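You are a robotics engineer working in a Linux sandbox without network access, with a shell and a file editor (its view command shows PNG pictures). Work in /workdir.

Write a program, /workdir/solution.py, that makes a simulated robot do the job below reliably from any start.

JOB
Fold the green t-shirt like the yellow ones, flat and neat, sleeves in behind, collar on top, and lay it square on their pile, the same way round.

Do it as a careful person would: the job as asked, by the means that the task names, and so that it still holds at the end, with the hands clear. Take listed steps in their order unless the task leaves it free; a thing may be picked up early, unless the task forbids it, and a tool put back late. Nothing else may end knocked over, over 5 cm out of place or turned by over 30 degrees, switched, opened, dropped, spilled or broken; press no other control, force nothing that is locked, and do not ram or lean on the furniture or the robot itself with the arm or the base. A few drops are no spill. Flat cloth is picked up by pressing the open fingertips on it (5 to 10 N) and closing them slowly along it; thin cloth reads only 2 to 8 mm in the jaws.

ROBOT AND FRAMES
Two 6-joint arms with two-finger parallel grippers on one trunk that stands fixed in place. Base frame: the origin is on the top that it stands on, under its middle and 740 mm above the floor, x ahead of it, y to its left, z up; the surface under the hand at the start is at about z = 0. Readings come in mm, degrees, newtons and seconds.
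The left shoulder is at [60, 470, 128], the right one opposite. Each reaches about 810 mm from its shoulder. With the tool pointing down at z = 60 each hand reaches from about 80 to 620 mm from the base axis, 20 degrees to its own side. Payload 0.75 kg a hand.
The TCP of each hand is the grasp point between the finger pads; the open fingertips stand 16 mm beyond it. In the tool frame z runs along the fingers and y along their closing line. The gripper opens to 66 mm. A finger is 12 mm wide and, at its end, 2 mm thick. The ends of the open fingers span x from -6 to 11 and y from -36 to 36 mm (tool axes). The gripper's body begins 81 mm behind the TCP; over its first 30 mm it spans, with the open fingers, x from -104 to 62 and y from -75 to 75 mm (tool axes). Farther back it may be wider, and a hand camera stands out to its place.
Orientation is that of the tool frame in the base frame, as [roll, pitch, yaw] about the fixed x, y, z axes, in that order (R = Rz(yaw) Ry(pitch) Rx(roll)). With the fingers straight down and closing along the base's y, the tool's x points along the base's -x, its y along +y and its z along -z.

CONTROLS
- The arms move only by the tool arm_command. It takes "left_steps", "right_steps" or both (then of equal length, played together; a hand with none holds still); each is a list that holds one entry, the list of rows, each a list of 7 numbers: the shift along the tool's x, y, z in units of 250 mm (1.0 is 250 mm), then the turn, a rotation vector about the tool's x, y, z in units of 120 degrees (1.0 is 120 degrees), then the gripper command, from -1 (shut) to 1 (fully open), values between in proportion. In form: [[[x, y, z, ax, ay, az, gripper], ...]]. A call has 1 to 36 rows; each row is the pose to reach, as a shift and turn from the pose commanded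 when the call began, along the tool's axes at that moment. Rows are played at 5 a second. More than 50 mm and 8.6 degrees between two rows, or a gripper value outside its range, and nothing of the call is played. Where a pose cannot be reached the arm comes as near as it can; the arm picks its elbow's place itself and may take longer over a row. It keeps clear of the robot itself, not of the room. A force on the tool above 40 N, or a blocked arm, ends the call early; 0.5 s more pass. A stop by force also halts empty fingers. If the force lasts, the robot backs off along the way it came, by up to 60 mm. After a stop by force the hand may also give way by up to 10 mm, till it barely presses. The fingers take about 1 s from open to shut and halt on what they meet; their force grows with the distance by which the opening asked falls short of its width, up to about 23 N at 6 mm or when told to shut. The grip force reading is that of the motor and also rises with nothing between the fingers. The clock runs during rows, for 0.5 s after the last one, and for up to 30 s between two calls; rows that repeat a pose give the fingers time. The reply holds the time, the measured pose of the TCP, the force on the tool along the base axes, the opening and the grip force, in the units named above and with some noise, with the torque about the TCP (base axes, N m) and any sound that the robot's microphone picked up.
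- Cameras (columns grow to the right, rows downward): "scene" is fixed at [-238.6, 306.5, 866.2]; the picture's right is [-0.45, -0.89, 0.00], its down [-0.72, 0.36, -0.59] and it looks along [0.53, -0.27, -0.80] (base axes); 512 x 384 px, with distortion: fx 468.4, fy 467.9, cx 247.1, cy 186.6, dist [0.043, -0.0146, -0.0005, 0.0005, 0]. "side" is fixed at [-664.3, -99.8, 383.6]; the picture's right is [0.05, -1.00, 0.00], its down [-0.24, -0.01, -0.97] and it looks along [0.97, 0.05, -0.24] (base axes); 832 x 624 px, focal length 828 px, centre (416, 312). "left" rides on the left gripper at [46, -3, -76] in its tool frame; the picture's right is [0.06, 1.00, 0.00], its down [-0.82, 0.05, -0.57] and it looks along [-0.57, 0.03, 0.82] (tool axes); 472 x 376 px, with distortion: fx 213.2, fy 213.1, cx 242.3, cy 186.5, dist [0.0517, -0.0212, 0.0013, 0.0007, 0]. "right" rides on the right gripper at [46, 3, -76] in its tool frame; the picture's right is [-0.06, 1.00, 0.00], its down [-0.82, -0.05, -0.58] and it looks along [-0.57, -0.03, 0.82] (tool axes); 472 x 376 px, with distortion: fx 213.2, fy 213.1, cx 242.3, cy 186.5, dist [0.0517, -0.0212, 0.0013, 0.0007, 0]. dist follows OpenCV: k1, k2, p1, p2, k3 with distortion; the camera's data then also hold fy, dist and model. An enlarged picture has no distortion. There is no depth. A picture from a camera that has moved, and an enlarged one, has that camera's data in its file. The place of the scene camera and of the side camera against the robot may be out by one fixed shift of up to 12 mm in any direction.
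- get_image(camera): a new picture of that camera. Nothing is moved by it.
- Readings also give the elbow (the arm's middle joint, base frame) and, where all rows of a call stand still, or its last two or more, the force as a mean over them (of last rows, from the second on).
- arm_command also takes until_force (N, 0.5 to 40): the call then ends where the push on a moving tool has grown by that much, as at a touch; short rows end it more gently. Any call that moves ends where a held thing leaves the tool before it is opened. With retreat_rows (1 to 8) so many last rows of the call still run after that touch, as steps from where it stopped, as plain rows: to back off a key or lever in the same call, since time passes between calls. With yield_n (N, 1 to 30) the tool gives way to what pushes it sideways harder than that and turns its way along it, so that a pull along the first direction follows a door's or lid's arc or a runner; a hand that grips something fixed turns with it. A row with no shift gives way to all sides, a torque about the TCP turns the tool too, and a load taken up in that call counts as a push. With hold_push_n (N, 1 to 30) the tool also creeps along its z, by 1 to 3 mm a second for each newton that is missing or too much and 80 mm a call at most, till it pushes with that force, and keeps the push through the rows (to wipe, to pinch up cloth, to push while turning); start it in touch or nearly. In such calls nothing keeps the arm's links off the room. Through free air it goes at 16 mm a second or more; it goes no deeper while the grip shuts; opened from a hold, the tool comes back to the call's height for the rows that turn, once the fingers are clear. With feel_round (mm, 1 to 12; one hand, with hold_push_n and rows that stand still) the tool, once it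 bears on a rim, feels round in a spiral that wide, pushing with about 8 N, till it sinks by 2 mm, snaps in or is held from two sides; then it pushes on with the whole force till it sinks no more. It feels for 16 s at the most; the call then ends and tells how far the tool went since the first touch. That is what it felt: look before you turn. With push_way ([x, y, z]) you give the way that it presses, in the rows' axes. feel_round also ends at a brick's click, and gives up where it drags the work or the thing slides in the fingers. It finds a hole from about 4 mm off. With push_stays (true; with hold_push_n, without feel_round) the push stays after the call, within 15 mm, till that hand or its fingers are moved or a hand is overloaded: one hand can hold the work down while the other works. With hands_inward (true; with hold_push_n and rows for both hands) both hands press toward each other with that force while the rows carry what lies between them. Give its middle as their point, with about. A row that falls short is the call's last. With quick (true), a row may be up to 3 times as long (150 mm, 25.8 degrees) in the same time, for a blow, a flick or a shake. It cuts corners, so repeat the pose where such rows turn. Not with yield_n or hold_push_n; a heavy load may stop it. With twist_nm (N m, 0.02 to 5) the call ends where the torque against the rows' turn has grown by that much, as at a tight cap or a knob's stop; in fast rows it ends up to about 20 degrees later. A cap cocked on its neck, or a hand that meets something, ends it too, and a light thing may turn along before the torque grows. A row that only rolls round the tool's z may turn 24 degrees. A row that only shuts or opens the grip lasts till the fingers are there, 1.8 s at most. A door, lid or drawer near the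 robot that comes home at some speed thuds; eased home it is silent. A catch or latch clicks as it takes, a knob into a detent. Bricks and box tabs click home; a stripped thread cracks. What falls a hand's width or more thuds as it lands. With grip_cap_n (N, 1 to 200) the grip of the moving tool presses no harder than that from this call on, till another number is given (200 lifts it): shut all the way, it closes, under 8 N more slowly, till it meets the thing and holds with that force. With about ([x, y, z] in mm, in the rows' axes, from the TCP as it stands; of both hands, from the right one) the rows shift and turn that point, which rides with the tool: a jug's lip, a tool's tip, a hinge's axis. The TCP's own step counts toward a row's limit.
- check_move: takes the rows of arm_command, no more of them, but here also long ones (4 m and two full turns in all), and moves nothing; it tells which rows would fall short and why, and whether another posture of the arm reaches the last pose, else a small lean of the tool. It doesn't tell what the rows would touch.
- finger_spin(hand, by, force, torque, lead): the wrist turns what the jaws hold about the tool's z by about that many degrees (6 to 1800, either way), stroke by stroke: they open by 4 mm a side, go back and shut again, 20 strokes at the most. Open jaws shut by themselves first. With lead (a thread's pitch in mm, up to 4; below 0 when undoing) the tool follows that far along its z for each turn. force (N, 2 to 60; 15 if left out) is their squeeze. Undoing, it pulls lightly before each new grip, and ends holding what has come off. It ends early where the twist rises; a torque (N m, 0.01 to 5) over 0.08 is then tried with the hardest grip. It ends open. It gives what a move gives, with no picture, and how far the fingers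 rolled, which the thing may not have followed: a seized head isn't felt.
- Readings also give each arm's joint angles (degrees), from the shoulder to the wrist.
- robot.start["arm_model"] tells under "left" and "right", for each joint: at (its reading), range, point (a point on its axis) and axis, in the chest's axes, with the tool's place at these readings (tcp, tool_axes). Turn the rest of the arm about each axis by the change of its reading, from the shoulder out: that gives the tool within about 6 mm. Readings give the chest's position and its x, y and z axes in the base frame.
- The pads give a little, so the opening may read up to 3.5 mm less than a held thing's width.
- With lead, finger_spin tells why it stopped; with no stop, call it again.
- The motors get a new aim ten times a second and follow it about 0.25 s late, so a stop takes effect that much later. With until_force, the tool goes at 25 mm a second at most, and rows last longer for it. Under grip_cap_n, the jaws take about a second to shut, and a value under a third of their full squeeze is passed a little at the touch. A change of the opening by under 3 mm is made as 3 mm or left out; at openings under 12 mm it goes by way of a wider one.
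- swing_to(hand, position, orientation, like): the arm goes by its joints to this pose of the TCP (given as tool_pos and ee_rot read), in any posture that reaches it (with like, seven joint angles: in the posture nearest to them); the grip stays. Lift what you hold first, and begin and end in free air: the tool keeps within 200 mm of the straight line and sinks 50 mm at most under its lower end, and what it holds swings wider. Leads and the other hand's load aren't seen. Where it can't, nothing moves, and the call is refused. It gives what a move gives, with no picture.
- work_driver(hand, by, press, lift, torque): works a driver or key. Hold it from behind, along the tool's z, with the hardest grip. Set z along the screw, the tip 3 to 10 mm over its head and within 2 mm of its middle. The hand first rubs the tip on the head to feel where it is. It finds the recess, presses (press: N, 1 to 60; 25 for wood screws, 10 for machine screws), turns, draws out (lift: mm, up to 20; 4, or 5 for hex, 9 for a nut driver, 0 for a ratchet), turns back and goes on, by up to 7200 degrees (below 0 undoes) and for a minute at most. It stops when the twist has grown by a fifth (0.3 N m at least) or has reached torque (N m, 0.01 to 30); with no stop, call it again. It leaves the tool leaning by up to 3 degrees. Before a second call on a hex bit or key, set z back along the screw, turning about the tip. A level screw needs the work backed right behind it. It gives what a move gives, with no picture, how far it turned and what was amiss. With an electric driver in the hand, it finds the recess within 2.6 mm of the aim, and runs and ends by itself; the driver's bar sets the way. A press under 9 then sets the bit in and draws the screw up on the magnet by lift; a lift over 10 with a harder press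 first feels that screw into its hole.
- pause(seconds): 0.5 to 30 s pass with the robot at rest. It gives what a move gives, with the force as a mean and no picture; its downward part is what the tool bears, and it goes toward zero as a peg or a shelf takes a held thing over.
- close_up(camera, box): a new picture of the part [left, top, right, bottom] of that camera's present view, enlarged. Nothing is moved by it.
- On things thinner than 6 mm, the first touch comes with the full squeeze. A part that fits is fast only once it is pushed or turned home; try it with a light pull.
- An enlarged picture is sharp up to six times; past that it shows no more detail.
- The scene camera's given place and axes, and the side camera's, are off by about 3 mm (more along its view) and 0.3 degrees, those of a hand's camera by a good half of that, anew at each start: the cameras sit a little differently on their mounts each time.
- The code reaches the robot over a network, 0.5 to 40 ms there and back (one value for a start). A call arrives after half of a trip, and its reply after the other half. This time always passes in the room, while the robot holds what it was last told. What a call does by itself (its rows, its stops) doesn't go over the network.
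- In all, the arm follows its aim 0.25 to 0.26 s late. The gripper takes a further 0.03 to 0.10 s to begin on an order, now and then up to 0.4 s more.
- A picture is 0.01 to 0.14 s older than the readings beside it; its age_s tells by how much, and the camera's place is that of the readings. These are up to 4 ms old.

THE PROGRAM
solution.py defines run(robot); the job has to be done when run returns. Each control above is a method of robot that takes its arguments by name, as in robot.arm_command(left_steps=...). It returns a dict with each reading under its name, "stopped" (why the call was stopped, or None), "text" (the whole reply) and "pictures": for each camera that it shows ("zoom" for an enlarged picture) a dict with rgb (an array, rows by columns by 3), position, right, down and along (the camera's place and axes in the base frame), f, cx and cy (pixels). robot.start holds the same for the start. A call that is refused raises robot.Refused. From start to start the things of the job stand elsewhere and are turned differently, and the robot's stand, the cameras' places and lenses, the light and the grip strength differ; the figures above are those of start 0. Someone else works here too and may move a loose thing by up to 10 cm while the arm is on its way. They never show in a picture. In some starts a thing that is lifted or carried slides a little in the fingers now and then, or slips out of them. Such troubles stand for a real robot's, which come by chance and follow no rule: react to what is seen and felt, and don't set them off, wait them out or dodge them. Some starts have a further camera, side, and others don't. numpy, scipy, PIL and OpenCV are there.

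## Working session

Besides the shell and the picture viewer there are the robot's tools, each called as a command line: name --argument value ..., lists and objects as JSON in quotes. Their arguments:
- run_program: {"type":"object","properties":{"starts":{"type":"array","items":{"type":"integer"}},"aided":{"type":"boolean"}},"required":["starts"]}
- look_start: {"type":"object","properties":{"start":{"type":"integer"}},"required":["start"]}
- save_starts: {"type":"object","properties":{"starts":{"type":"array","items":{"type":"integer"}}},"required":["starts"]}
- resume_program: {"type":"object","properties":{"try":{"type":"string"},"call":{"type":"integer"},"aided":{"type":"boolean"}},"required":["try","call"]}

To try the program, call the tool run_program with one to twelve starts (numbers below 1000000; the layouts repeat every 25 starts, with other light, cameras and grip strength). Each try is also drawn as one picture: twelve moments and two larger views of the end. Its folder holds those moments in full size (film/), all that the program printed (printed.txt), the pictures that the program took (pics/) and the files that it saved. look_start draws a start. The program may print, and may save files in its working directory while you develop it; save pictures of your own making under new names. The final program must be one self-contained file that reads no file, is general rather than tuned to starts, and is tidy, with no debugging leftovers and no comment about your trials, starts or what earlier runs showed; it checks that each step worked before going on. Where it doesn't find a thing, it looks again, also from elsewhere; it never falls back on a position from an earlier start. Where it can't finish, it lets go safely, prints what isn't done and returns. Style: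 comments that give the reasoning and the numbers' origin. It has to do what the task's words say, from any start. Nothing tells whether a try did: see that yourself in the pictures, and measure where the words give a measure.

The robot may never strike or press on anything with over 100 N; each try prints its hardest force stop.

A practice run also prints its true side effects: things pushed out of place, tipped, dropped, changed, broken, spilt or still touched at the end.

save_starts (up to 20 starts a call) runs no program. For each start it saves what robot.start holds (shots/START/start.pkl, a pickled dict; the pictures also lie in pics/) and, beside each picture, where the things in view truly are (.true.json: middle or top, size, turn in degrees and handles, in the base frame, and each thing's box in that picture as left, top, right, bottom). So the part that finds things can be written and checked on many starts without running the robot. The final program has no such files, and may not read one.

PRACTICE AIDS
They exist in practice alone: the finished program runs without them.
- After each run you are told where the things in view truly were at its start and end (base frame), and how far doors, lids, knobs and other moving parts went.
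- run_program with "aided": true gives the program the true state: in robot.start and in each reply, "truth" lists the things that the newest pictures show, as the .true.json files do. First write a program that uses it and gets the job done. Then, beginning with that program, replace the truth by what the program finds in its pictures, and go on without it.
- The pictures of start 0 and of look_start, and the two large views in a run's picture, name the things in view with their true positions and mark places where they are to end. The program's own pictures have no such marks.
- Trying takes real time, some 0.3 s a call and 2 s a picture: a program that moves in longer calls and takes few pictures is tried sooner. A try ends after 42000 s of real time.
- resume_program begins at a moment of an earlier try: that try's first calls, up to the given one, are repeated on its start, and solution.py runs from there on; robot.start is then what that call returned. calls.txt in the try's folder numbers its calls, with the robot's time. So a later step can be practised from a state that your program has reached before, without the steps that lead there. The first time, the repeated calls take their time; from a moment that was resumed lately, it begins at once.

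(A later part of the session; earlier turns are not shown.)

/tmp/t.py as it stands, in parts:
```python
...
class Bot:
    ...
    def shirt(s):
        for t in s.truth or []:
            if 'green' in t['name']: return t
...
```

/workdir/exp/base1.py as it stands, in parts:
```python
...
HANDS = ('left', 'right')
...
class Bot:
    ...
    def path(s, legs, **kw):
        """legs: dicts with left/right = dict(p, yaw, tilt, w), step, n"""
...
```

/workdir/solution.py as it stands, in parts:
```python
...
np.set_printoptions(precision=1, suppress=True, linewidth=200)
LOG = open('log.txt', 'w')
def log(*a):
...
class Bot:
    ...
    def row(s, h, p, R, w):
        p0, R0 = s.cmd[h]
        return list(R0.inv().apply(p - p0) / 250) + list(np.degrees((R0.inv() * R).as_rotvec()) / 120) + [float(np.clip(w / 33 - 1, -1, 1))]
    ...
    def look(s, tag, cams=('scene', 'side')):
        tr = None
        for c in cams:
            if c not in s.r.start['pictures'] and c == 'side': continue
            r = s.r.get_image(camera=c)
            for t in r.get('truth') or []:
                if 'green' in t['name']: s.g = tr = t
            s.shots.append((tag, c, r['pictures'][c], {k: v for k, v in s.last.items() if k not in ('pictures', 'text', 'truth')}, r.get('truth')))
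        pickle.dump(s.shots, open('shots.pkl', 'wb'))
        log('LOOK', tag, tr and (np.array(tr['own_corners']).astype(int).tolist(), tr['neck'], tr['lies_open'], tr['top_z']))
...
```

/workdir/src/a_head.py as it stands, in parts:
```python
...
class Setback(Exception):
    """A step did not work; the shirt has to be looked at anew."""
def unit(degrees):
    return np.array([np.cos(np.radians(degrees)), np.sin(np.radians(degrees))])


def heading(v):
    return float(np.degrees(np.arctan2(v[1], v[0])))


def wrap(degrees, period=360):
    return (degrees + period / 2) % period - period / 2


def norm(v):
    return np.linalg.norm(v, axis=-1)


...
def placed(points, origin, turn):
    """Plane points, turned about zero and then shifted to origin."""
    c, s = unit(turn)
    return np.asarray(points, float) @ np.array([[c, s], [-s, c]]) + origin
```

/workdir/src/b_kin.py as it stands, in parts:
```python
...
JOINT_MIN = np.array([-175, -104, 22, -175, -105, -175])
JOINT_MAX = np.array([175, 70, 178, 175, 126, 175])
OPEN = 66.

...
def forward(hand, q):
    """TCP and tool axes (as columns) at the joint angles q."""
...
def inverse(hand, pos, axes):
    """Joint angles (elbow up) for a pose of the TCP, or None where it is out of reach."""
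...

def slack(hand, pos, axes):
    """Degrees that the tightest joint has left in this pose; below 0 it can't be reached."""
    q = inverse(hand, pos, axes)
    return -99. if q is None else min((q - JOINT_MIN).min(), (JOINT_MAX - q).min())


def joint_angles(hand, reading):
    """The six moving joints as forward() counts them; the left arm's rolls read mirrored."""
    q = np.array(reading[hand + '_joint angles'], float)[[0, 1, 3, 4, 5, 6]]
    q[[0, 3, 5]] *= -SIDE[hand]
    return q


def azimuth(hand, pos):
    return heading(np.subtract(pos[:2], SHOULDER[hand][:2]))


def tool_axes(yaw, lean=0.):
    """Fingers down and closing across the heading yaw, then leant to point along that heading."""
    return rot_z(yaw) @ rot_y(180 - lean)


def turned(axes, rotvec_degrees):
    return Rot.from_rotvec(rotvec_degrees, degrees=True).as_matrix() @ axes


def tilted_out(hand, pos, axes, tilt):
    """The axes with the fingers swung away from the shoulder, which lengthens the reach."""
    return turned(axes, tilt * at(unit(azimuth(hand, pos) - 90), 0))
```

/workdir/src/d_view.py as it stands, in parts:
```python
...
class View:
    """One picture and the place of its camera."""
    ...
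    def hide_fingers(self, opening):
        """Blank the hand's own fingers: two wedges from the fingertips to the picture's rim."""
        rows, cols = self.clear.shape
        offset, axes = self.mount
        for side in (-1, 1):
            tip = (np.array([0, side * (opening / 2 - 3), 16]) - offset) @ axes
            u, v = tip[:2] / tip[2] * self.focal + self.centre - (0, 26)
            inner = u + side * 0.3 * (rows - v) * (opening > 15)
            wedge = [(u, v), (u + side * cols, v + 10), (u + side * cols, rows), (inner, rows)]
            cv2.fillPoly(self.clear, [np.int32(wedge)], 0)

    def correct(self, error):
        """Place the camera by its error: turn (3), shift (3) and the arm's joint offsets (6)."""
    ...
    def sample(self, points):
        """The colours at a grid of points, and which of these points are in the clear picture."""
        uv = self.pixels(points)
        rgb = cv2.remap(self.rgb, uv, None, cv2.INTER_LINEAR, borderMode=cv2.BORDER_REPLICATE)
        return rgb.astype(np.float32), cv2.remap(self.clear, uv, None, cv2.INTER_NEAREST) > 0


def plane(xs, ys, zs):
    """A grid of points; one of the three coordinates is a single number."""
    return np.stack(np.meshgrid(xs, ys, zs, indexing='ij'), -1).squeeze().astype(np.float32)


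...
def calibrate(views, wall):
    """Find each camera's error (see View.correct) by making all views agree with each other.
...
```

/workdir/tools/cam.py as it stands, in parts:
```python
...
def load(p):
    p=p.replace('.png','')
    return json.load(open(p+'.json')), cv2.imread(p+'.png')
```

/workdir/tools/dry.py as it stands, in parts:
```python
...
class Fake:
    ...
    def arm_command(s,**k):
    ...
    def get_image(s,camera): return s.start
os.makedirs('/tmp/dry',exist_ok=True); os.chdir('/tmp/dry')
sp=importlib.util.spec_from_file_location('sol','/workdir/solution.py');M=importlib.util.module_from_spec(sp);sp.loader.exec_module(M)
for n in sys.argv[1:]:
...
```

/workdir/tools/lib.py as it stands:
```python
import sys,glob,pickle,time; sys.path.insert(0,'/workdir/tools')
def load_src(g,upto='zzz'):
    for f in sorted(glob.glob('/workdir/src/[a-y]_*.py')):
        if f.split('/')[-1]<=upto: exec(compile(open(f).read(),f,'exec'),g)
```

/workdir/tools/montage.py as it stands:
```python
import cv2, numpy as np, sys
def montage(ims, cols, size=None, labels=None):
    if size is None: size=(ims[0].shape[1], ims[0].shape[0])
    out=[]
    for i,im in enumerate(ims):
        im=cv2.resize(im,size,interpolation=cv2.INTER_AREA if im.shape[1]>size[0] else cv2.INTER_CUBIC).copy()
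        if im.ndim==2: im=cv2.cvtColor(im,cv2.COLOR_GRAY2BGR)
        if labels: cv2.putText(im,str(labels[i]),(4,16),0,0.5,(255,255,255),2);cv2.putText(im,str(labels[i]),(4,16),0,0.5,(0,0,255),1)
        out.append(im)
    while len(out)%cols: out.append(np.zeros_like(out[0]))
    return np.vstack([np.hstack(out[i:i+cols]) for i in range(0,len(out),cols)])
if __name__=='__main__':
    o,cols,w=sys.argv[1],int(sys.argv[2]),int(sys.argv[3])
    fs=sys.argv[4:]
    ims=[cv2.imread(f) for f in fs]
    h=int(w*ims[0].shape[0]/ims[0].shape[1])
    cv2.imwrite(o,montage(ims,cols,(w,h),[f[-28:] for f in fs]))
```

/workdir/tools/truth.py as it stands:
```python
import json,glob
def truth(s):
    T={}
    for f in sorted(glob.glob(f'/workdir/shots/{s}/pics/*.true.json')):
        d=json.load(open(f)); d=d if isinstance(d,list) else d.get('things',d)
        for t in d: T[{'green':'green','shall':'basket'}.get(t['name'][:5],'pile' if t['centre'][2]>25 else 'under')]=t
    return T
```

View /workdir/view/a.png

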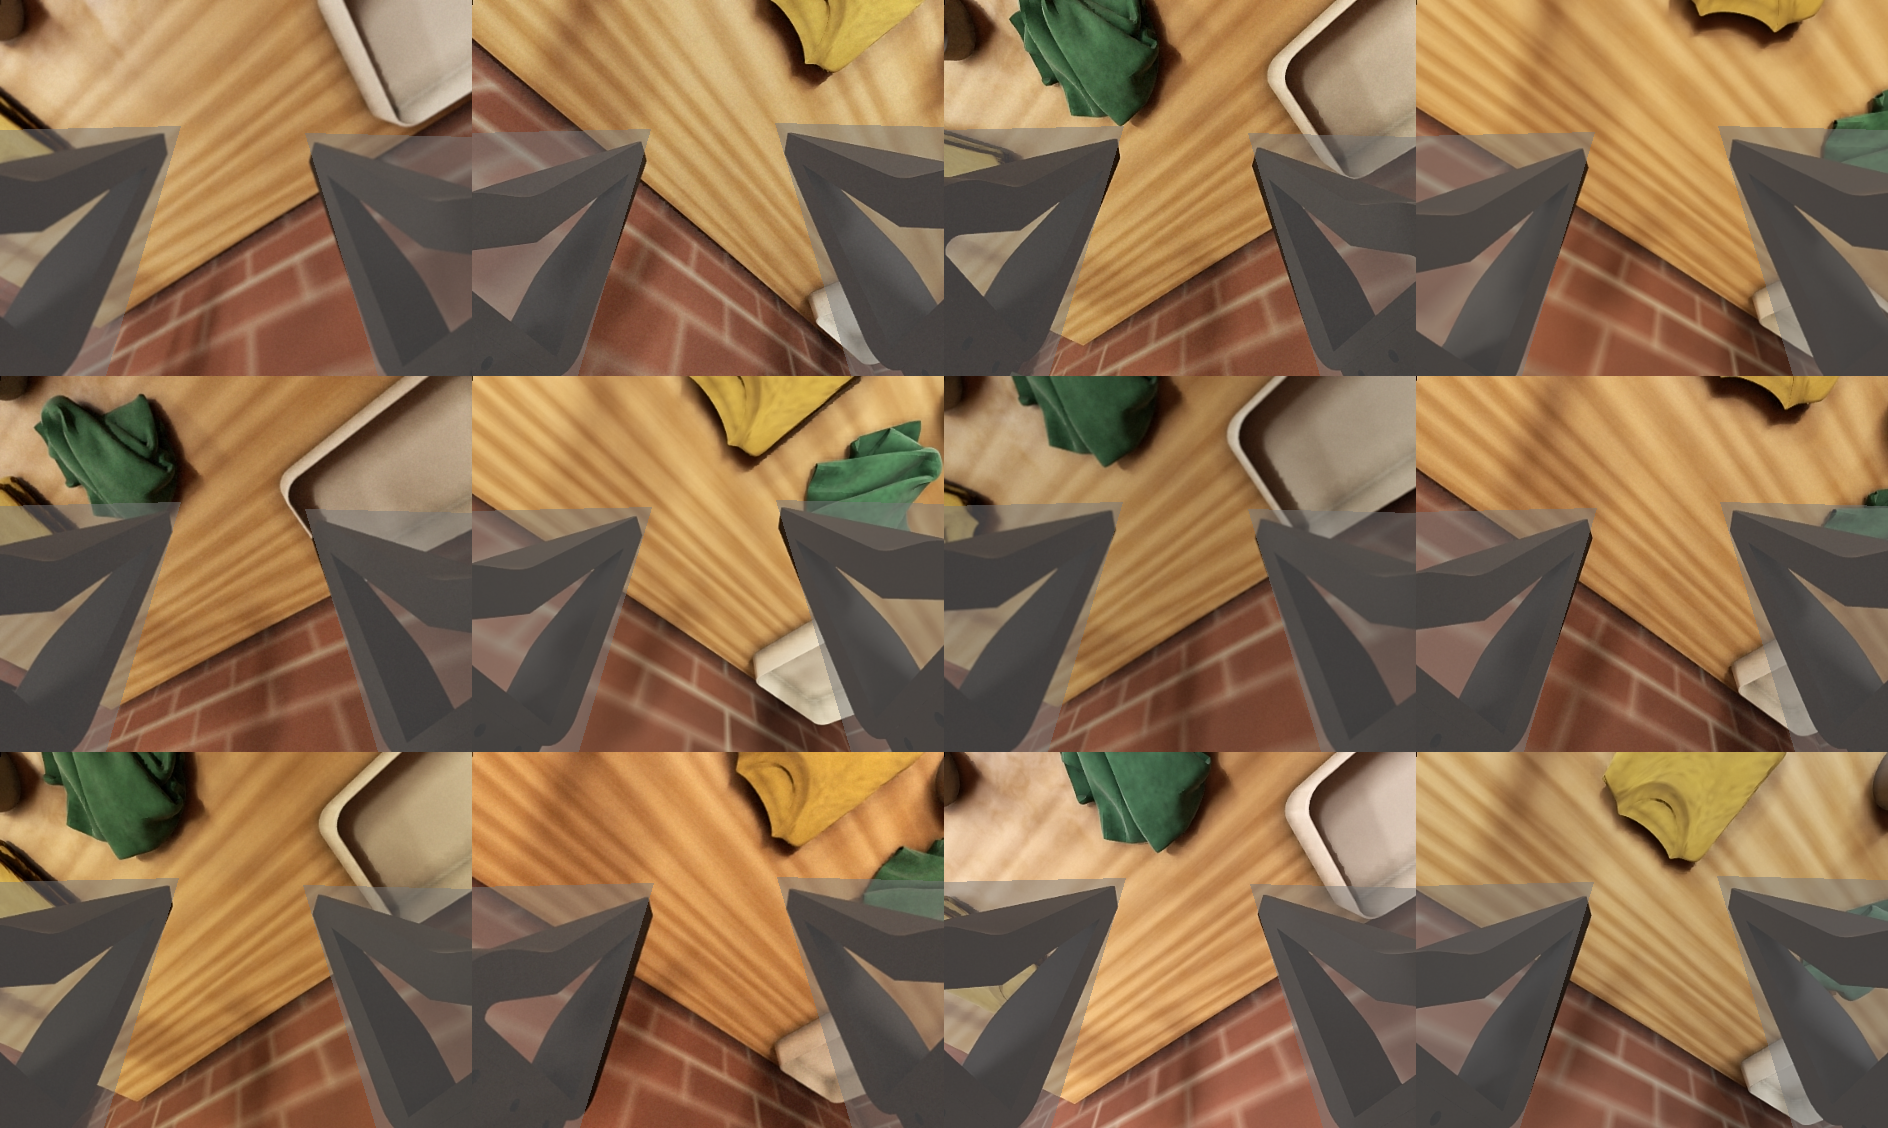

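```bash
cd /workdir; sed -i 's/side \* (opening \/ 2 - 3), 16/side * (opening \/ 2 - 7), 16/' src/d_view.py; cat > /tmp/t2.py <<'E'
import sys; sys.path.insert(0,'/workdir/tools')
from lib import *; load_src(globals())
from truth import truth
np.set_printoptions(precision=1,suppress=True,linewidth=220)
from montage import montage
import os
ims=[];im2=[]
for s,xw in((0,590),(1,700),(2,700),(5,660),(8,690),(19,710)):
    log=pickle.load(open(f'/workdir/runs/005_start{s}/log.pkl','rb'))
    L=[(c,p,l) for c,p,l in log[:35] if c in HANDS]+[x for x in log if x[0] in('scene','side')][-2:]
    V=[View(*x) for x in L]
    E,n=calibrate(V,xw); pickle.dump(E,open(f'/tmp/E{s}.pkl','wb'))
    def mos(grid,p=2):
        acc=0;W=1e-9
        for v in V:
            rgb,ok=v.sample(grid); d=grid-v.pos; r=norm(d); w=(v.focal[0]**2*abs(d[...,2])/r**3)**p*ok*(rgb.max(-1)>0)
            acc=acc+rgb*w[...,None]; W=W+w
        return np.uint8(acc/W[...,None])
    ims.append(mos(plane(np.arange(760,-200,-2.5),np.arange(700,-650,-2.5),0))[...,::-1])
    T=truth(s); t=T.get('pile',T.get('under')); c=t['centre']
    m=mos(plane(c[0]-np.arange(-160,160,.8),c[1]-np.arange(-160,160,.8),42),4)[...,::-1].copy()
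    box=placed([[-94.5,-114.5],[94.5,-114.5],[94.5,114.5],[-94.5,114.5]],(0,0),t['yaw'])
    cv2.polylines(m,[np.int32(200-box[:,::-1]/.8)],True,(255,0,0)); im2.append(m)
cv2.imwrite('/workdir/view/a.png',np.vstack([np.hstack(ims[:3]),np.hstack(ims[3:])]))
cv2.imwrite('/workdir/view/b.png',np.vstack([np.hstack(im2[:3]),np.hstack(im2[3:])]))
E
python3 /tmp/t2.py
```

```text
(no output)
```

View /workdir/view/a.png

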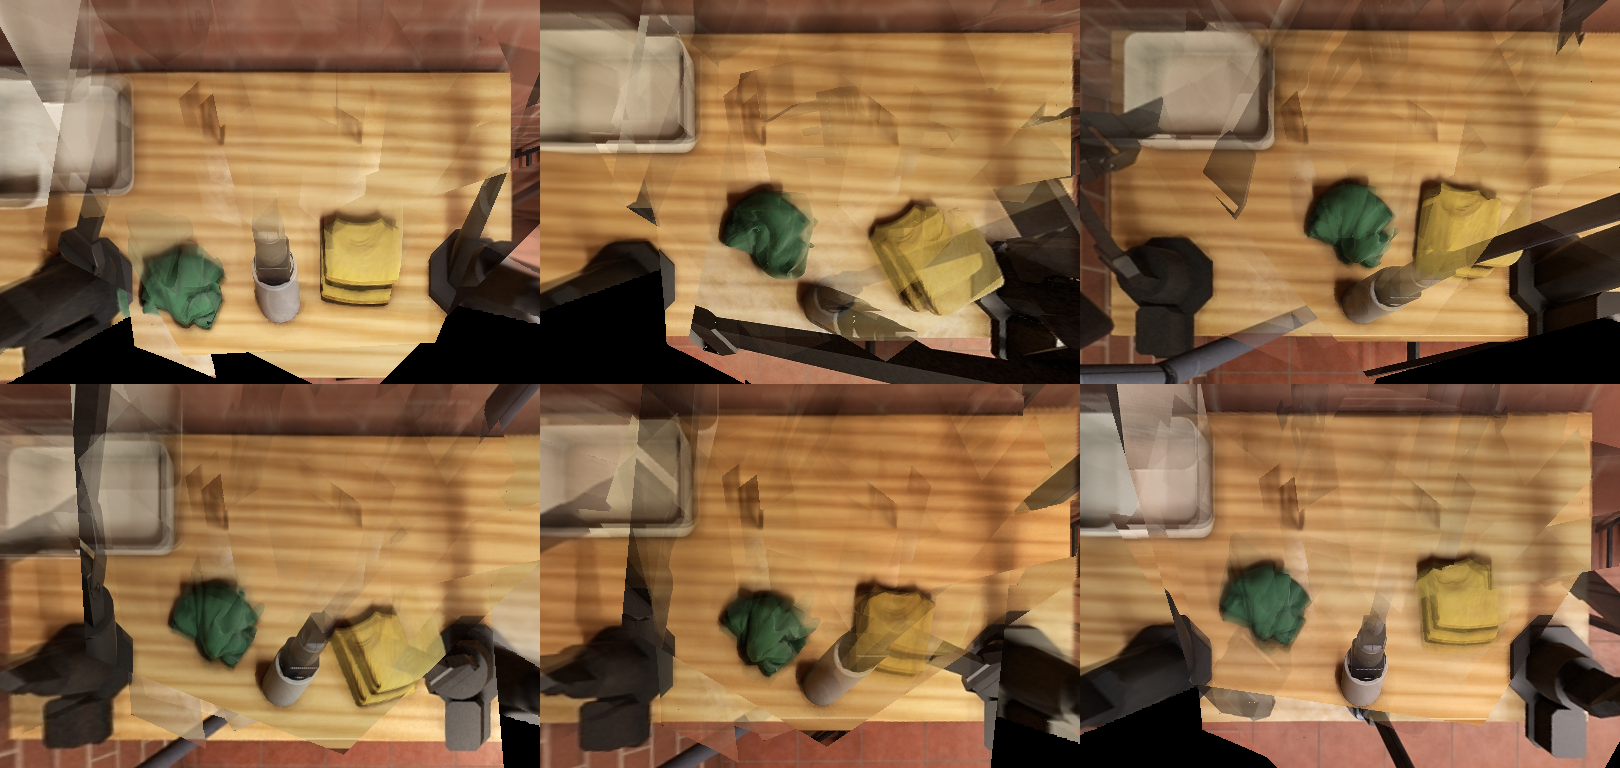

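View /workdir/view/b.png

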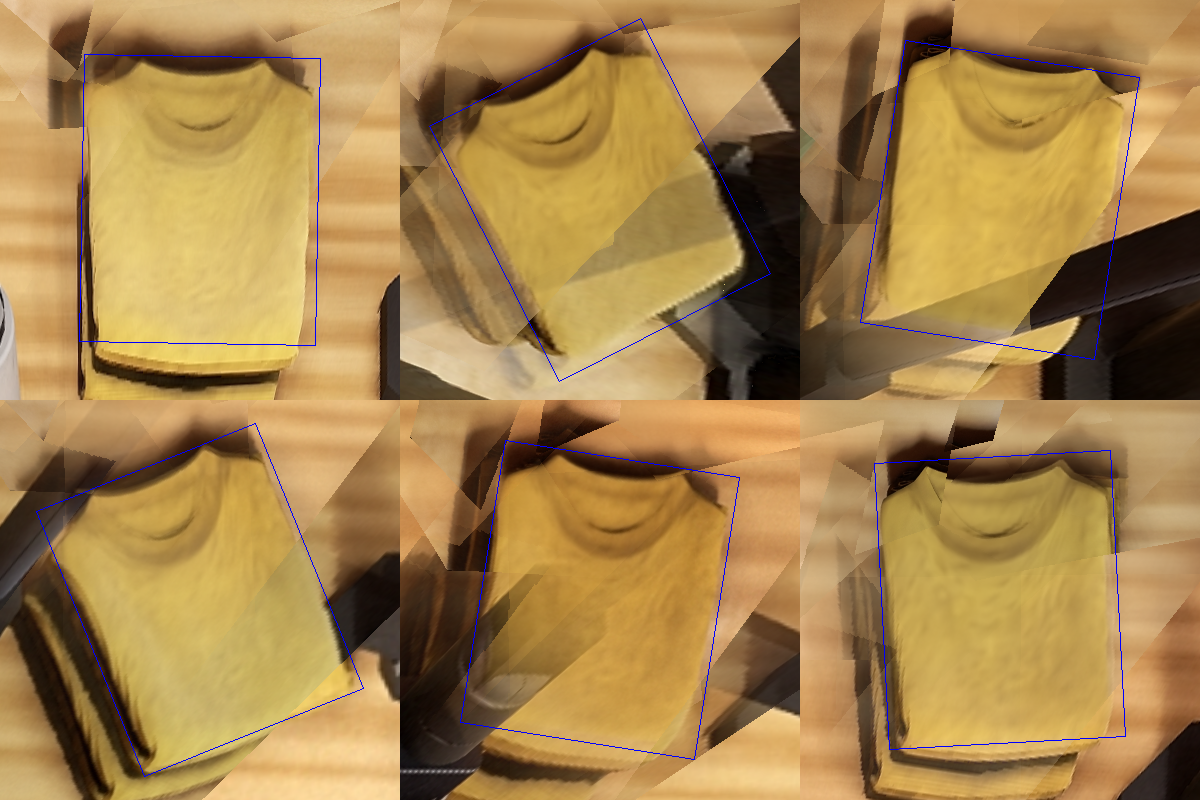

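```bash
cd /workdir; cat > /tmp/t3.py <<'E'
import sys; sys.path.insert(0,'/workdir/tools')
from lib import *; load_src(globals())
from truth import truth
np.set_printoptions(precision=0,suppress=True,linewidth=220)
def world(s):
    T=truth(s); t=T.get('pile',T.get('under')) or truth(s+25).get('pile') or dict(centre=[110,-220],yaw=-90); b=T['basket']['centre']; far=b[0]+180
    occ=np.zeros((200,280),np.uint8); ij=lambda p:np.int32((np.array(p)+[200,700])/5)[...,::-1]
    occ[(far+200)//5 if 0 else int((far+200)/5):]=1
    cv2.fillPoly(occ,[ij(placed([[-97,-117],[97,-117],[97,117],[-97,117]],t['centre'][:2],t['yaw']))],1)
    cv2.fillPoly(occ,[ij(placed([[-120,-155],[120,-155],[120,155],[-120,155]],b[:2],0))],1)
    for c,r in (((0,0),45),((60,470),110),((60,-470),110)): cv2.circle(occ,tuple(map(int,ij(c))),r//5,1,-1)
    D=5*(ndimage.distance_transform_edt(1-occ)-ndimage.distance_transform_edt(occ))
    return D,far,occ,ij
def dense(P):
    P=np.array(P,float); return np.vstack([np.linspace(a,b,int(norm(b-a)/25)+2)[:-1] for a,b in zip(P,np.roll(P,-1,0))])
ims=[]
for S,psis in ((1,range(70,160,5)),(-1,range(-130,-50,5))):
  out=[]
  for s in range(25):
    D,far,occ,ij=world(s)
    poly=np.array([(0,-92),(0,139),(280,139),(255,195),(341,247),(415,139),(440,55),(440,-55),(428,-92)])*[1,S]
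    foot=dense(poly)
    hs,hh=('left','right') if S>0 else ('right','left')
    pts=[(hs,(325,-92*S),1),(hh,(15,-92*S),1),(hs,(325,225*S),0),(hh,(15,125*S),0),(hs,(400,-72*S),1),(hh,(400,72*S),1)]
    X,Y=np.meshgrid(np.arange(200,660,10),np.arange(-400,400,10),indexing='ij'); O=np.stack([X.ravel(),Y.ravel()],1)
    best=(-999,)
    for psi in psis:
        F=O[:,None]+placed(foot,0,psi); k=ij(F); c=D[k[...,1].clip(0,199),k[...,0].clip(0,279)].min(1)
        r=np.min([660-norm(O+placed(p,0,psi)-SHOULDER[h][:2]) for h,p,_ in pts],0)
        w=np.min([far-65-(O+placed(p,0,psi))[:,0] for h,p,_ in pts],0)
        sc=np.minimum(np.minimum(c,r),w+20); i=sc.argmax()
        if sc[i]>best[0]: best=(sc[i],psi,O[i],c[i],r[i],w[i])
    out.append(round(best[0])); 
    if S>0: print(s,best)
    im=np.dstack([occ*120]*3); cv2.fillPoly(im,[ij(placed(poly,best[2],best[1]))],(0,200,0)); 
    if S>0: ims.append(im[::-1,::-1])
  print(S,out)
cv2.imwrite('/workdir/view/a.png',np.vstack([np.hstack(ims[i:i+5]) for i in range(0,25,5)]))
E
python3 /tmp/t3.py
```

```text
0 (np.float64(32.58546398732517), 90, array([ 400, -310]), np.float64(35.0), np.float64(32.58546398732517), np.float64(23.0))
1 (np.float64(42.426406871192846), 105, array([ 490, -280]), np.float64(42.426406871192846), np.float64(45.931959923945215), np.float64(40.01710965794348))
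2 (np.float64(30.01710965794348), 105, array([ 520, -280]), np.float64(30.413812651491096), np.float64(32.7878339901099), np.float64(10.017109657943479))
3 (np.float64(45.27692569068709), 90, array([ 380, -310]), np.float64(45.27692569068709), np.float64(46.184881254949914), np.float64(43.0))
4 (np.float64(45.5813147149712), 100, array([ 450, -290]), np.float64(50.0), np.float64(45.5813147149712), np.float64(27.00240938788079))
5 (np.float64(50.0), 100, array([ 440, -300]), np.float64(50.0), np.float64(58.76026348485664), np.float64(37.00240938788079))
6 (np.float64(40.311288741492746), 105, array([ 500, -280]), np.float64(40.311288741492746), np.float64(41.681253484765534), np.float64(30.01710965794348))
7 (np.float64(45.156914575989845), 115, array([ 460, -210]), np.float64(46.09772228646443), np.float64(45.156914575989845), np.float64(27.958957518738657))
8 (np.float64(27.711322089682653), 105, array([ 490, -260]), np.float64(29.154759474226502), np.float64(27.711322089682653), np.float64(40.01710965794348))
9 (np.float64(28.24165847067843), 125, array([ 490, -150]), np.float64(28.284271247461902), np.float64(31.480140399095717), np.float64(8.24165847067843))
10 (np.float64(-3.7272813744252744), 120, array([ 530, -150]), np.float64(5.0), np.float64(-3.7272813744252744), np.float64(12.82566285183168))
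11 (np.float64(25.495097567963924), 120, array([ 490, -170]), np.float64(25.495097567963924), np.float64(26.98672691172351), np.float64(52.82566285183168))
12 (np.float64(23.678581037581466), 110, array([ 530, -250]), np.float64(25.0), np.float64(30.050214181700767), np.float64(3.6785810375814663))
13 (np.float64(31.622776601683796), 110, array([ 520, -250]), np.float64(31.622776601683796), np.float64(34.19967148214266), np.float64(13.678581037581466))
14 (np.float64(19.30637366561359), 105, array([ 530, -270]), np.float64(20.0), np.float64(19.30637366561359), np.float64(0.01710965794347885))
15 (np.float64(51.96702524692648), 115, array([ 470, -220]), np.float64(53.85164807134504), np.float64(51.96702524692648), np.float64(67.95895751873866))
16 (np.float64(46.723965458370685), 105, array([ 500, -290]), np.float64(47.434164902525694), np.float64(46.723965458370685), np.float64(30.01710965794348))
17 (np.float64(34.83939128960924), 95, array([ 440, -300]), np.float64(36.05551275463989), np.float64(34.83939128960924), np.float64(34.65742391677429))
18 (np.float64(22.360679774997898), 115, array([ 530, -210]), np.float64(22.360679774997898), np.float64(22.71684900437856), np.float64(7.958957518738657))
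19 (np.float64(20.01710965794348), 105, array([ 530, -280]), np.float64(20.615528128088304), np.float64(28.150638490358574), np.float64(0.01710965794347885))
20 (np.float64(26.92582403567252), 125, array([ 470, -150]), np.float64(26.92582403567252), np.float64(41.565918360767796), np.float64(28.24165847067843))
21 (np.float64(34.19382184833739), 95, array([ 420, -290]), np.float64(35.0), np.float64(34.19382184833739), np.float64(54.65742391677429))
22 (np.float64(26.34722138211498), 115, array([ 520, -210]), np.float64(26.92582403567252), np.float64(26.34722138211498), np.float64(17.958957518738657))
23 (np.float64(25.82021476556031), 90, array([ 410, -300]), np.float64(26.92582403567252), np.float64(25.82021476556031), np.float64(13.0))
24 (np.float64(-4.11625482097395), 120, array([ 540, -160]), np.float64(5.0), np.float64(-4.11625482097395), np.float64(2.82566285183168))
1 [33, 42, 30, 45, 46, 50, 40, 45, 28, 28, -4, 25, 24, 32, 19, 52, 47, 35, 22, 20, 27, 34, 26, 26, -4]
-1 [27, 32, 35, 59, 20, 17, 29, 60, 20, 41, -1, 10, 25, 36, 27, 34, 35, 35, 47, 50, 18, 15, 40, 5, 27]
```

View /workdir/view/a.png

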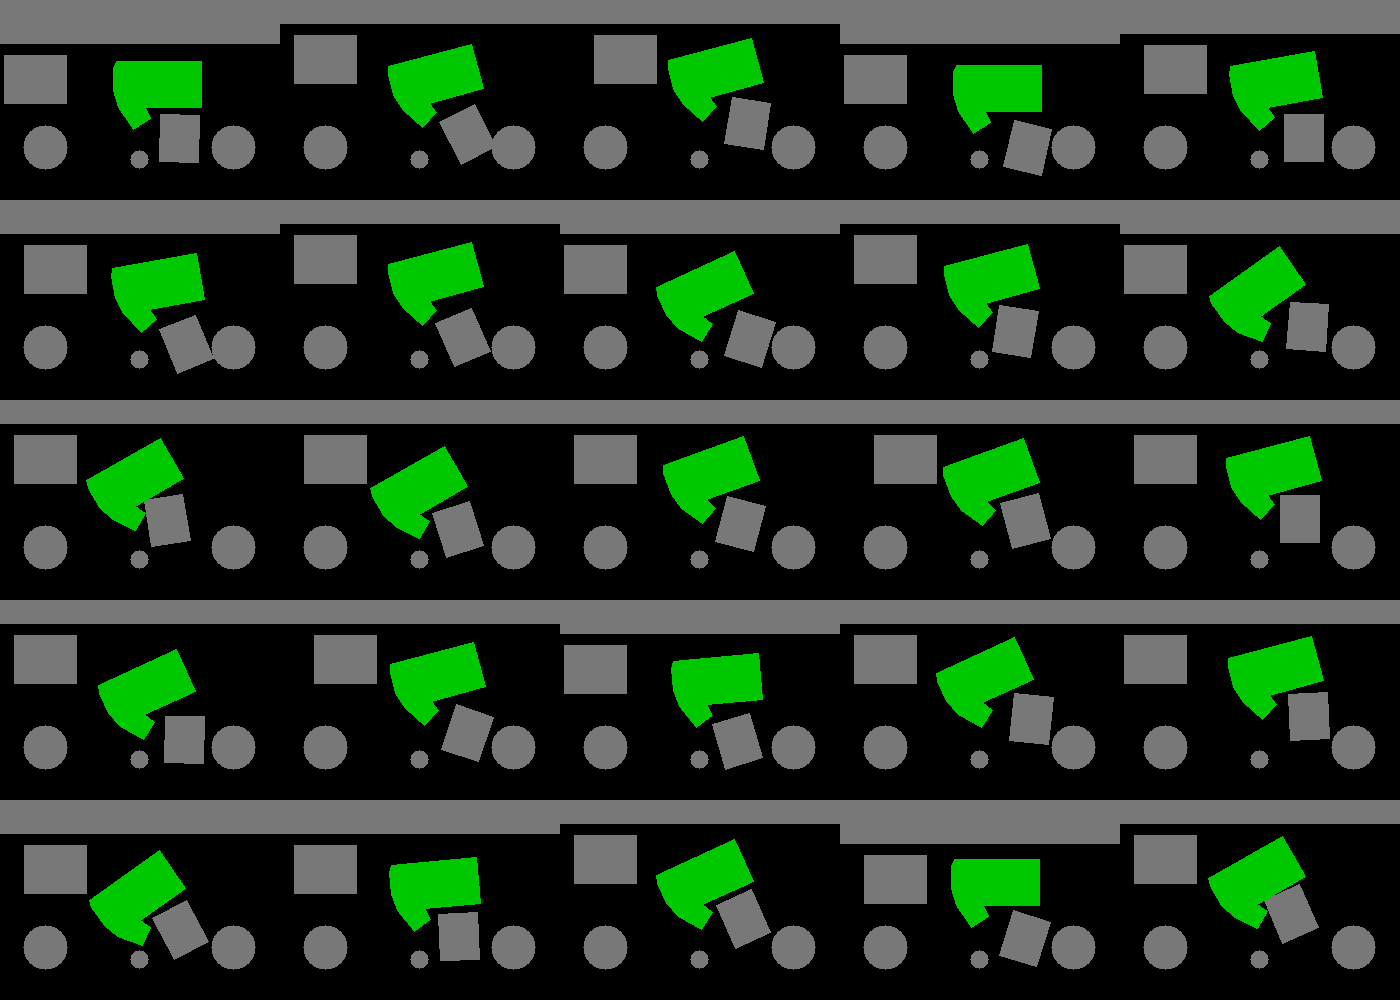

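```bash
cd /workdir
python3 - <<'E'
import re
s=open('src/b_kin.py').read()
a=s.index('def slack('); b=s.index('def joint_angles')
s=s[:a]+'''def in_reach(q):
    """Whether these joint angles exist and keep 2 degrees off the stops."""
    return q is not None and min((q - JOINT_MIN).min(), (JOINT_MAX - q).min()) > 2


'''+s[b:]
a=s.index('def tilted_out')
s=s[:a].rstrip()+'\n\n'
s=s.replace('OPEN = 66.','OPEN, FINGERTIP = 66., 16.    # full opening; how far the fingertips stand beyond the TCP')
open('src/b_kin.py','w').write(s)
E
cat > src/c_arms.py <<'E'

# -------------------------------------------------------------------- moving
class Pose:
    """Where a hand's fingertips are to be, its yaw and lean (see tool_axes), and its opening."""

    def __init__(self, tip, yaw, lean=0., opening=OPEN):
        self.tip, self.yaw, self.lean, self.opening = np.array(tip, float), yaw, lean, opening

    def but(self, **changes):
        return Pose(**{**vars(self), **changes})

    def moved(self, xy=(0, 0), z=0., **changes):
        return self.but(tip=self.tip + at(xy, z), **changes)

    def toward(self, other, part):
        return Pose(**{k: v + (vars(other)[k] - v) * part for k, v in vars(self).items()})


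class Arms:
    """Moves the hands through poses of the base frame and keeps track of what was commanded."""

    def __init__(self, robot):
        self.robot, self.reading = robot, robot.start
        self.offsets = {h: np.zeros(6) for h in HANDS}
        self.commanded = {h: self.read_pose(h) for h in HANDS}
        self.pose = {h: Pose(self.tip(h), heading(-self.commanded[h][1][:2, 0]), 0., self.width(h))
                     for h in HANDS}

    def read_pose(self, hand):
        return (np.array(self.reading[hand + '_tool_pos'], float),
                Rot.from_euler('xyz', self.reading[hand + '_ee_rot'], degrees=True).as_matrix())

    def tip(self, hand):
        """Where the fingertips truly are: the reading, corrected by the joints' offsets."""
        q = joint_angles(hand, self.reading)
        tcp, axes = forward(hand, q + self.offsets[hand])
        return self.read_pose(hand)[0] + tcp - forward(hand, q)[0] + FINGERTIP * axes[:, 2]

    def width(self, hand):
        return self.reading[hand + '_gripper_width']

    def holds(self, hand):
        """Empty jaws shut to 0.0; the thinnest pinch of cloth reads over a millimetre."""
        return self.pose[hand].opening == 0 and self.width(hand) > 0.6

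    def joints_for(self, hand, pose, most_tilt=130):
        """Joint readings for a pose. High or far poses are reached by tilting the tool outward."""
        upright, across = tool_axes(pose.yaw, pose.lean), at(unit(azimuth(hand, pose.tip) - 90), 0)
        swing = turned(np.eye(3), 3 * across)
        axes = upright
        for _ in range(0, most_tilt + 1, 3):
            q = inverse(hand, pose.tip - FINGERTIP * axes[:, 2], axes)
            if q is not None and in_reach(q - self.offsets[hand]):
                return q - self.offsets[hand]
            axes = swing @ axes
        return None

    def move(self, *legs, step=45.):
        """Go through the legs (hand -> Pose; 'step' -> mm a row) on straight lines, both hands at once."""
        hands = [h for h in HANDS if any(h in leg for leg in legs)]
        now, aims = dict(self.pose), []
        for leg in legs:
            end = {h: leg.get(h, now[h]) for h in hands}
            count = max(max(norm(end[h].tip - now[h].tip) / leg.get('step', step),
                            np.hypot(end[h].yaw - now[h].yaw, end[h].lean - now[h].lean) / 7.5)
                        for h in hands)
            count = max(int(np.ceil(count)), 1)
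            aims += [{h: now[h].toward(end[h], k / count) for h in hands} for k in range(1, count + 1)]
            now = end
        rows = self.rows_for(aims)
        for first in range(0, len(rows), 36):
            self.play(rows[first:first + 36])

    def rows_for(self, aims):
        """hand -> (TCP, axes, Pose) for each row, with rows added where a step would be too long."""
        rows, last = [], dict(self.commanded)
        for aim in aims:
            goal = {}
            for hand, pose in aim.items():
                q = self.joints_for(hand, pose)
                if q is None:
                    raise Setback(f'the {hand} hand cannot reach {pose.tip.round()}')
                goal[hand] = forward(hand, q)
            shift = {h: goal[h][0] - last[h][0] for h in aim}
            turn = {h: Rot.from_matrix(goal[h][1] @ last[h][1].T).as_rotvec(degrees=True) for h in aim}
            count = 1 + int(max(max(norm(shift[h]) / 49.5, norm(turn[h]) / 8.5) for h in aim))
            for part in np.arange(1, count + 1) / count:
                rows.append({h: (last[h][0] + part * shift[h], turned(last[h][1], part * turn[h]), aim[h])
                             for h in aim})
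            last = goal
        return rows

    def play(self, rows):
        steps = {}
        for hand in rows[0]:
            origin, frame = self.commanded[hand]
            steps[hand + '_steps'] = [[
                [*map(float, frame.T @ (pos - origin) / 250),
                 *map(float, Rot.from_matrix(frame.T @ axes).as_rotvec(degrees=True) / 120),
                 float(np.clip(2 * pose.opening / OPEN - 1, -1, 1))]
                for pos, axes, pose in (row[hand] for row in rows)]]
        self.reading = self.robot.arm_command(**steps)
        # Friction leaves a hand up to some 20 mm off its aim; more than that is a row that fell short.
        short = max(norm(self.read_pose(h)[0] - rows[-1][h][0]) for h in rows[0]) > 35
        if not (self.reading['stopped'] or short):
            for hand, (pos, axes, pose) in rows[-1].items():
                self.commanded[hand], self.pose[hand] = (pos, axes), pose
            return
        reached = min(rows, key=lambda row: sum(norm(self.read_pose(h)[0] - row[h][0]) for h in row))
        for hand in reached:
            self.commanded[hand] = self.read_pose(hand)
            self.pose[hand] = reached[hand][2].but(tip=self.tip(hand))
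        raise Setback(self.reading['stopped'] or 'a hand fell short of its aim')

    def picture(self, camera):
        return View(camera, self.robot.get_image(camera=camera)['pictures'][camera], self.reading)

E
cat > src/e_see.py <<'E'

# -------------------------------------------------------------------- seeing
CELL = 2.5    # mm; about what a hand camera resolves from 450 mm up
MAP_X, MAP_Y = np.arange(-160, 800, CELL), np.arange(-560, 660, CELL)


def cells(points):
    """Row and column of plane points in a map of the table."""
    return (np.asarray(points, float) - (MAP_X[0], MAP_Y[0])) / CELL


def spots(mask):
    """The plane points of the set cells of a map."""
    return np.argwhere(mask) * CELL + (MAP_X[0], MAP_Y[0])


def lookup(table_map, points):
    return ndimage.map_coordinates(table_map, np.moveaxis(cells(points), -1, 0), order=1, mode='nearest')


def filled(polygon):
    mask = np.zeros((len(MAP_X), len(MAP_Y)), np.uint8)
    cv2.fillPoly(mask, [np.int32(np.round(16 * cells(polygon)[:, ::-1]))], 1, shift=4)
    return mask > 0


def signed_distance(mask):
    """mm to the outline of a mask, below zero inside it."""
    outside, inside = (cv2.distanceTransform(np.uint8(m), cv2.DIST_L2, cv2.DIST_MASK_PRECISE)
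                       for m in (~mask, mask))
    return CELL * np.where(mask, .5 - inside, outside - .5)


def largest(mask, thinnest=3):
    """The largest patch of a mask, without holes and without parts thinner than so many cells."""
    mask = cv2.morphologyEx(np.uint8(mask), cv2.MORPH_OPEN, np.ones((thinnest, thinnest), np.uint8))
    outlines = cv2.findContours(mask, cv2.RETR_EXTERNAL, cv2.CHAIN_APPROX_SIMPLE)[0]
    patch = np.zeros_like(mask)
    if outlines:
        cv2.drawContours(patch, [max(outlines, key=cv2.contourArea)], 0, 1, -1)
    return patch > 0


def hue(rgb):
    """0 for red, 1 for yellow. Table, wall and yellow shirts differ by this alone."""
    return (rgb[..., 1] - rgb[..., 2]) / np.maximum(rgb[..., 0] - rgb[..., 2], 1)


def saturation(rgb):
    return 1 - rgb.min(-1) / np.maximum(rgb.max(-1), 1)


def greenness(rgb, table):
    """+1 on the shirt, -1 off it: nothing else on the table is more green than both red and blue."""
    excess = (rgb[..., 1] - np.maximum(rgb[..., 0], rgb[..., 2] + 3)) / (rgb[..., 1] + 10)
    return np.clip(excess / 0.08, -1, 1)


def yellowness(rgb, table):
    """The yellow shirts' hue lies 0.1 to 0.2 above the table's, its lightest grain 0.07 above."""
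    score = np.clip((hue(rgb) - hue(table) - 0.085) / 0.03, -1, 1)
    return np.where((saturation(rgb) > 0.65 * saturation(table)) & (rgb[..., 0] > rgb[..., 1]), score, -1)


def paleness(rgb, table):
    """The basket has less than half the table's saturation."""
    return np.where((saturation(rgb) < 0.62 * saturation(table)) & (rgb[..., 0] >= rgb[..., 1] - 5), 1., -1.)


def bareness(rgb, table):
    """The wall's hue lies 0.2 below the table's."""
    return np.clip((hue(rgb) - hue(table) + 0.12) / 0.04, -1, 1)


class Eyes:
    """Takes pictures and fuses them into maps of the table."""

    def __init__(self, arms):
        self.arms, self.errors, self.table_colour = arms, {}, {}
        self.fixed = [c for c in arms.robot.start['pictures'] if c not in HANDS]

    def take(self, cameras):
        views = [self.arms.picture(camera) for camera in cameras]
        for view in views:
            if view.camera in self.errors:
                view.correct(self.errors[view.camera])
        return views

    def learn_table_colour(self, views):
        """Each camera has its own cast, so colours are judged against the table as it sees it."""
        middle = plane(np.arange(200, 520, 10), np.arange(-350, 250, 10), 0)
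        for camera in {v.camera for v in views}:
            samples = [v.sample(middle) for v in views if v.camera == camera]
            colours = np.vstack([rgb[seen & (saturation(rgb) > .3) & (rgb[..., 0] > 70)]
                                 for rgb, seen in samples])
            if len(colours) > 100:
                self.table_colour[camera] = np.median(colours, 0)

    def fuse(self, views, measure, height):
        """A measure (-1 to 1) on the level plane at that height; 0 where nothing was seen."""
        grid = plane(MAP_X, MAP_Y, height)
        total, weights = 0, 1e-5
        for view in views:
            if view.camera not in self.table_colour:
                continue
            rgb, seen = view.sample(grid)
            score = measure(rgb, self.table_colour[view.camera])
            # The robot is black or dark grey: it hides the table rather than tells about it.
            bright = rgb.max(-1)
            robot = (bright < 30) | ((bright < 110) & (saturation(rgb) < .3)) | (rgb[..., 2] > rgb[..., 1])
            seen &= ~(robot & (score < .5))
            # Near and steep views count most: they are the sharpest and err least with height.
            ray = grid - np.float32(view.pos)
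            far2 = (ray * ray).sum(-1)
            weight = seen * (view.focal[0] ** 2 * ray[..., 2] ** 4 / far2 ** 3) ** 1.5
            total, weights = total + weight * score, weights + weight
        return np.float32(total / weights + np.zeros(grid.shape[:2]))

    def far_edge(self, views):
        """x of the table's far edge, where the wall begins."""
        profile = self.fuse(views, bareness, 0)[:, abs(MAP_Y + 80) < 260].mean(1)
        return MAP_X[np.cumsum(profile * (MAP_X > 350)).argmax()]

    def texture(self, view, grid):
        """Fine shading without the overall brightness, and where it is in view."""
        rgb, seen = view.sample(grid)
        light = np.log(rgb.sum(-1) + 20)
        return cv2.GaussianBlur(light, (0, 0), 1) - cv2.GaussianBlur(light, (0, 0), 4), seen


class Pile:
    """The top yellow shirt: middle, heading of its collar, length, width and the height of its top."""

    def __init__(self, eyes, views, known=None):
        self.top = known.top if known else 40.
        self.find_outline(eyes, views)
        if known:
            self.heading = known.heading + wrap(self.heading - known.heading, 180)
            return
        steep = [v for v in views if v.camera in HANDS
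                 and norm(v.pos[:2] - self.middle) < 1.2 * (v.pos[2] - self.top)]
        self.top = max(np.arange(15., 100, 2), key=lambda z: self.agreement(eyes, steep, z))
        self.find_outline(eyes, views)
        # The collar is the only marked shading on the shirt.
        shading = 0
        for view in steep:
            texture, seen = eyes.texture(view, self.grid(self.top))
            third = len(texture) // 3
            if seen.all():
                shading += abs(texture[-third:]).mean() - abs(texture[:third]).mean()
        if shading < 0:
            self.heading = wrap(self.heading + 180)

    def find_outline(self, eyes, views):
        yellow = eyes.fuse(views, yellowness, self.top)
        points = spots(largest(cv2.GaussianBlur(yellow, (0, 0), 1) > 0, 9))
        if len(points) * CELL ** 2 < 100 ** 2:
            raise Setback('the yellow pile is not in view')
        middle, size, turn = cv2.minAreaRect(np.float32(points))
        self.middle, self.heading = np.array(middle), wrap(turn + 90 * (size[1] > size[0]), 180)
        self.length, self.width = max(size) + CELL, min(size) + CELL

    def grid(self, height):
        """Points on the shirt, 25 mm in from its edges."""
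        half = np.array([self.length, self.width]) / 2 - 25
        grid = plane(np.arange(-half[0], half[0], 1.5), np.arange(-half[1], half[1], 1.5), height)
        grid[..., :2] = placed(grid[..., :2], self.middle, self.heading)
        return grid

    def agreement(self, eyes, views, height):
        """How well the views' shading coincides at that height; it is best at the true top."""
        layers = [np.clip(texture, -.05, .05) * seen
                  for texture, seen in (eyes.texture(v, self.grid(height)) for v in views)]
        return (sum(layers) ** 2 - sum(layer ** 2 for layer in layers)).sum() if layers else 0

    def outline(self, margin=0.):
        half = np.array([self.length, self.width]) / 2 + margin
        return placed(half * [(1, 1), (-1, 1), (-1, -1), (1, -1)], self.middle, self.heading)

E
cat > /tmp/z1.py <<'E'

import pickle, time
LOG = open('log.txt', 'w')
def log(*a): print(*a, file=LOG, flush=True)
np.set_printoptions(precision=1, suppress=True, linewidth=200)
TOUR = [(380, 170, 190, 45, 0), (330, 130, 160, 75, 20), (190, 210, 280, 140, 0), (190, 220, 290, 65, 0), (350, 300, 290, -5, 0), (340, 230, 300, 40, 0), (300, 300, 340, 90, 0), (300, 270, 370, 90, 24)]
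def run(robot):
    arms = Arms(robot); eyes = Eyes(arms); views = []; rec = []
    for x, y, z, yaw, lean in TOUR:
        arms.move({h: Pose((x, y * SIDE[h], z), -yaw * SIDE[h], lean) for h in HANDS})
        views += eyes.take(HANDS)
        log(arms.reading['time'], [(arms.tip(h) - arms.pose[h].tip) for h in HANDS])
    views += eyes.take(eyes.fixed)
    pickle.dump((views_dump(views), robot.start.get('truth')), open('views.pkl', 'wb'))
    arms.move({h: Pose((300, 300 * SIDE[h], 300), -40 * SIDE[h], 0) for h in HANDS})
    r = robot.arm_command(right_steps=[[[-k * .16, 0, 0, 0, 0, 0, 1] for k in range(1, 12)]]); log(r['text'][:900])
    r = robot.arm_command(right_steps=[[[0, 0, 0, 0, 0, 0, 1]]]); log(r['text'][:900])
    r = robot.arm_command(right_steps=[[[k * .16, 0, 0, 0, 0, 0, 1] for k in range(1, 4)]]); log(r['text'][:900])
def views_dump(views): return [dict(vars(v)) for v in views]
E
cat src/[a-e]_*.py /tmp/z1.py > solution.py; python3 - <<'E'
import sys; sys.path.insert(0,'/workdir/tools')
exec(open('/workdir/solution.py').read().replace("open('log.txt', 'w')","sys.stdout"))
class R:
    start=pickle.load(open('/workdir/shots/0/start.pkl','rb'))
a=Arms(R)
for x, y, z, yaw, lean in TOUR:
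    print([ (a.joints_for(h,Pose((x, y * SIDE[h], z), -yaw * SIDE[h], lean),0)) for h in HANDS])
for s in range(32):
    S=pickle.load(open(f'/workdir/shots/{s}/start.pkl','rb')); print(S['left_tool_pos'],S['left_ee_rot'],S['right_tool_pos'],S['right_ee_rot'],list(S['pictures'])) if s<8 else 0
E
```

```text
[array([-43.2,  15.7,  73.3,   0. ,  91. ,   1.8]), array([43.2, 15.7, 73.3,  0. , 91. , -1.8])]
[array([-47. ,   2.7,  99.2, -10.6,  60.7,  31.8]), array([ 47. ,   2.7,  99.2,  10.6,  60.7, -31.8])]
[array([-63.4, -11.8,  89.9,   0. , 101.9,  76.6]), array([ 63.4, -11.8,  89.9,   0. , 101.9, -76.6])]
[array([-62.5, -13.1,  89.1,   0. , 103.9,   2.5]), array([ 62.5, -13.1,  89.1,   0. , 103.9,  -2.5])]
[array([-30.4,  -2.7,  78.1,   0. , 104.6, -35.4]), array([ 30.4,  -2.7,  78.1,   0. , 104.6,  35.4])]
[array([-40.6,   4.6,  67.2,   0. , 108.2,  -0.6]), array([ 40.6,   4.6,  67.2,   0. , 108.2,   0.6])]
[array([-35.3,  -7.5,  73.3,   0. , 114.2,  54.7]), array([ 35.3,  -7.5,  73.3,   0. , 114.2, -54.7])]
[array([-25. , -12. ,  75.6, -22.4, 104.6,  57. ]), array([ 25. , -12. ,  75.6,  22.4, 104.6, -57. ])]
[264.0, 325.1, 347.3] [179.8, -0.3, 180.0] [395.7, -469.6, 205.0] [179.9, -0.6, 179.9] ['scene', 'right', 'left', 'side']
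[271.5, 371.5, 298.4] [179.8, -0.4, 180.0] [396.9, -469.8, 292.9] [-179.9, -0.7, 180.0] ['scene', 'right', 'left', 'side']
[306.9, 285.2, 278.8] [179.6, -0.4, 179.9] [289.0, -22.4, 225.6] [-179.2, -0.4, -180.0] ['scene', 'right', 'left', 'side']
[360.1, 428.6, 307.3] [179.9, -0.6, 179.9] [395.7, -470.1, 204.7] [-179.8, -0.5, -179.9] ['scene', 'right', 'left', 'side']
[341.5, 393.9, 276.8] [179.8, -0.4, 180.0] [395.7, -469.4, 205.2] [-180.0, -0.5, -179.7] ['scene', 'right', 'left', 'side']
[293.8, 351.7, 346.4] [179.7, -0.3, 180.0] [396.1, -469.5, 205.3] [-179.9, -0.4, 179.9] ['scene', 'right', 'left', 'side']
[323.0, 342.6, 252.4] [179.7, -0.5, 179.9] [395.5, -470.1, 204.2] [-179.8, -0.6, 179.9] ['scene', 'right', 'left', 'side']
[341.2, 425.8, 250.1] [179.8, -0.5, 180.0] [395.8, -469.5, 204.9] [-180.0, -0.5, -179.8] ['scene', 'right', 'left', 'side']
```

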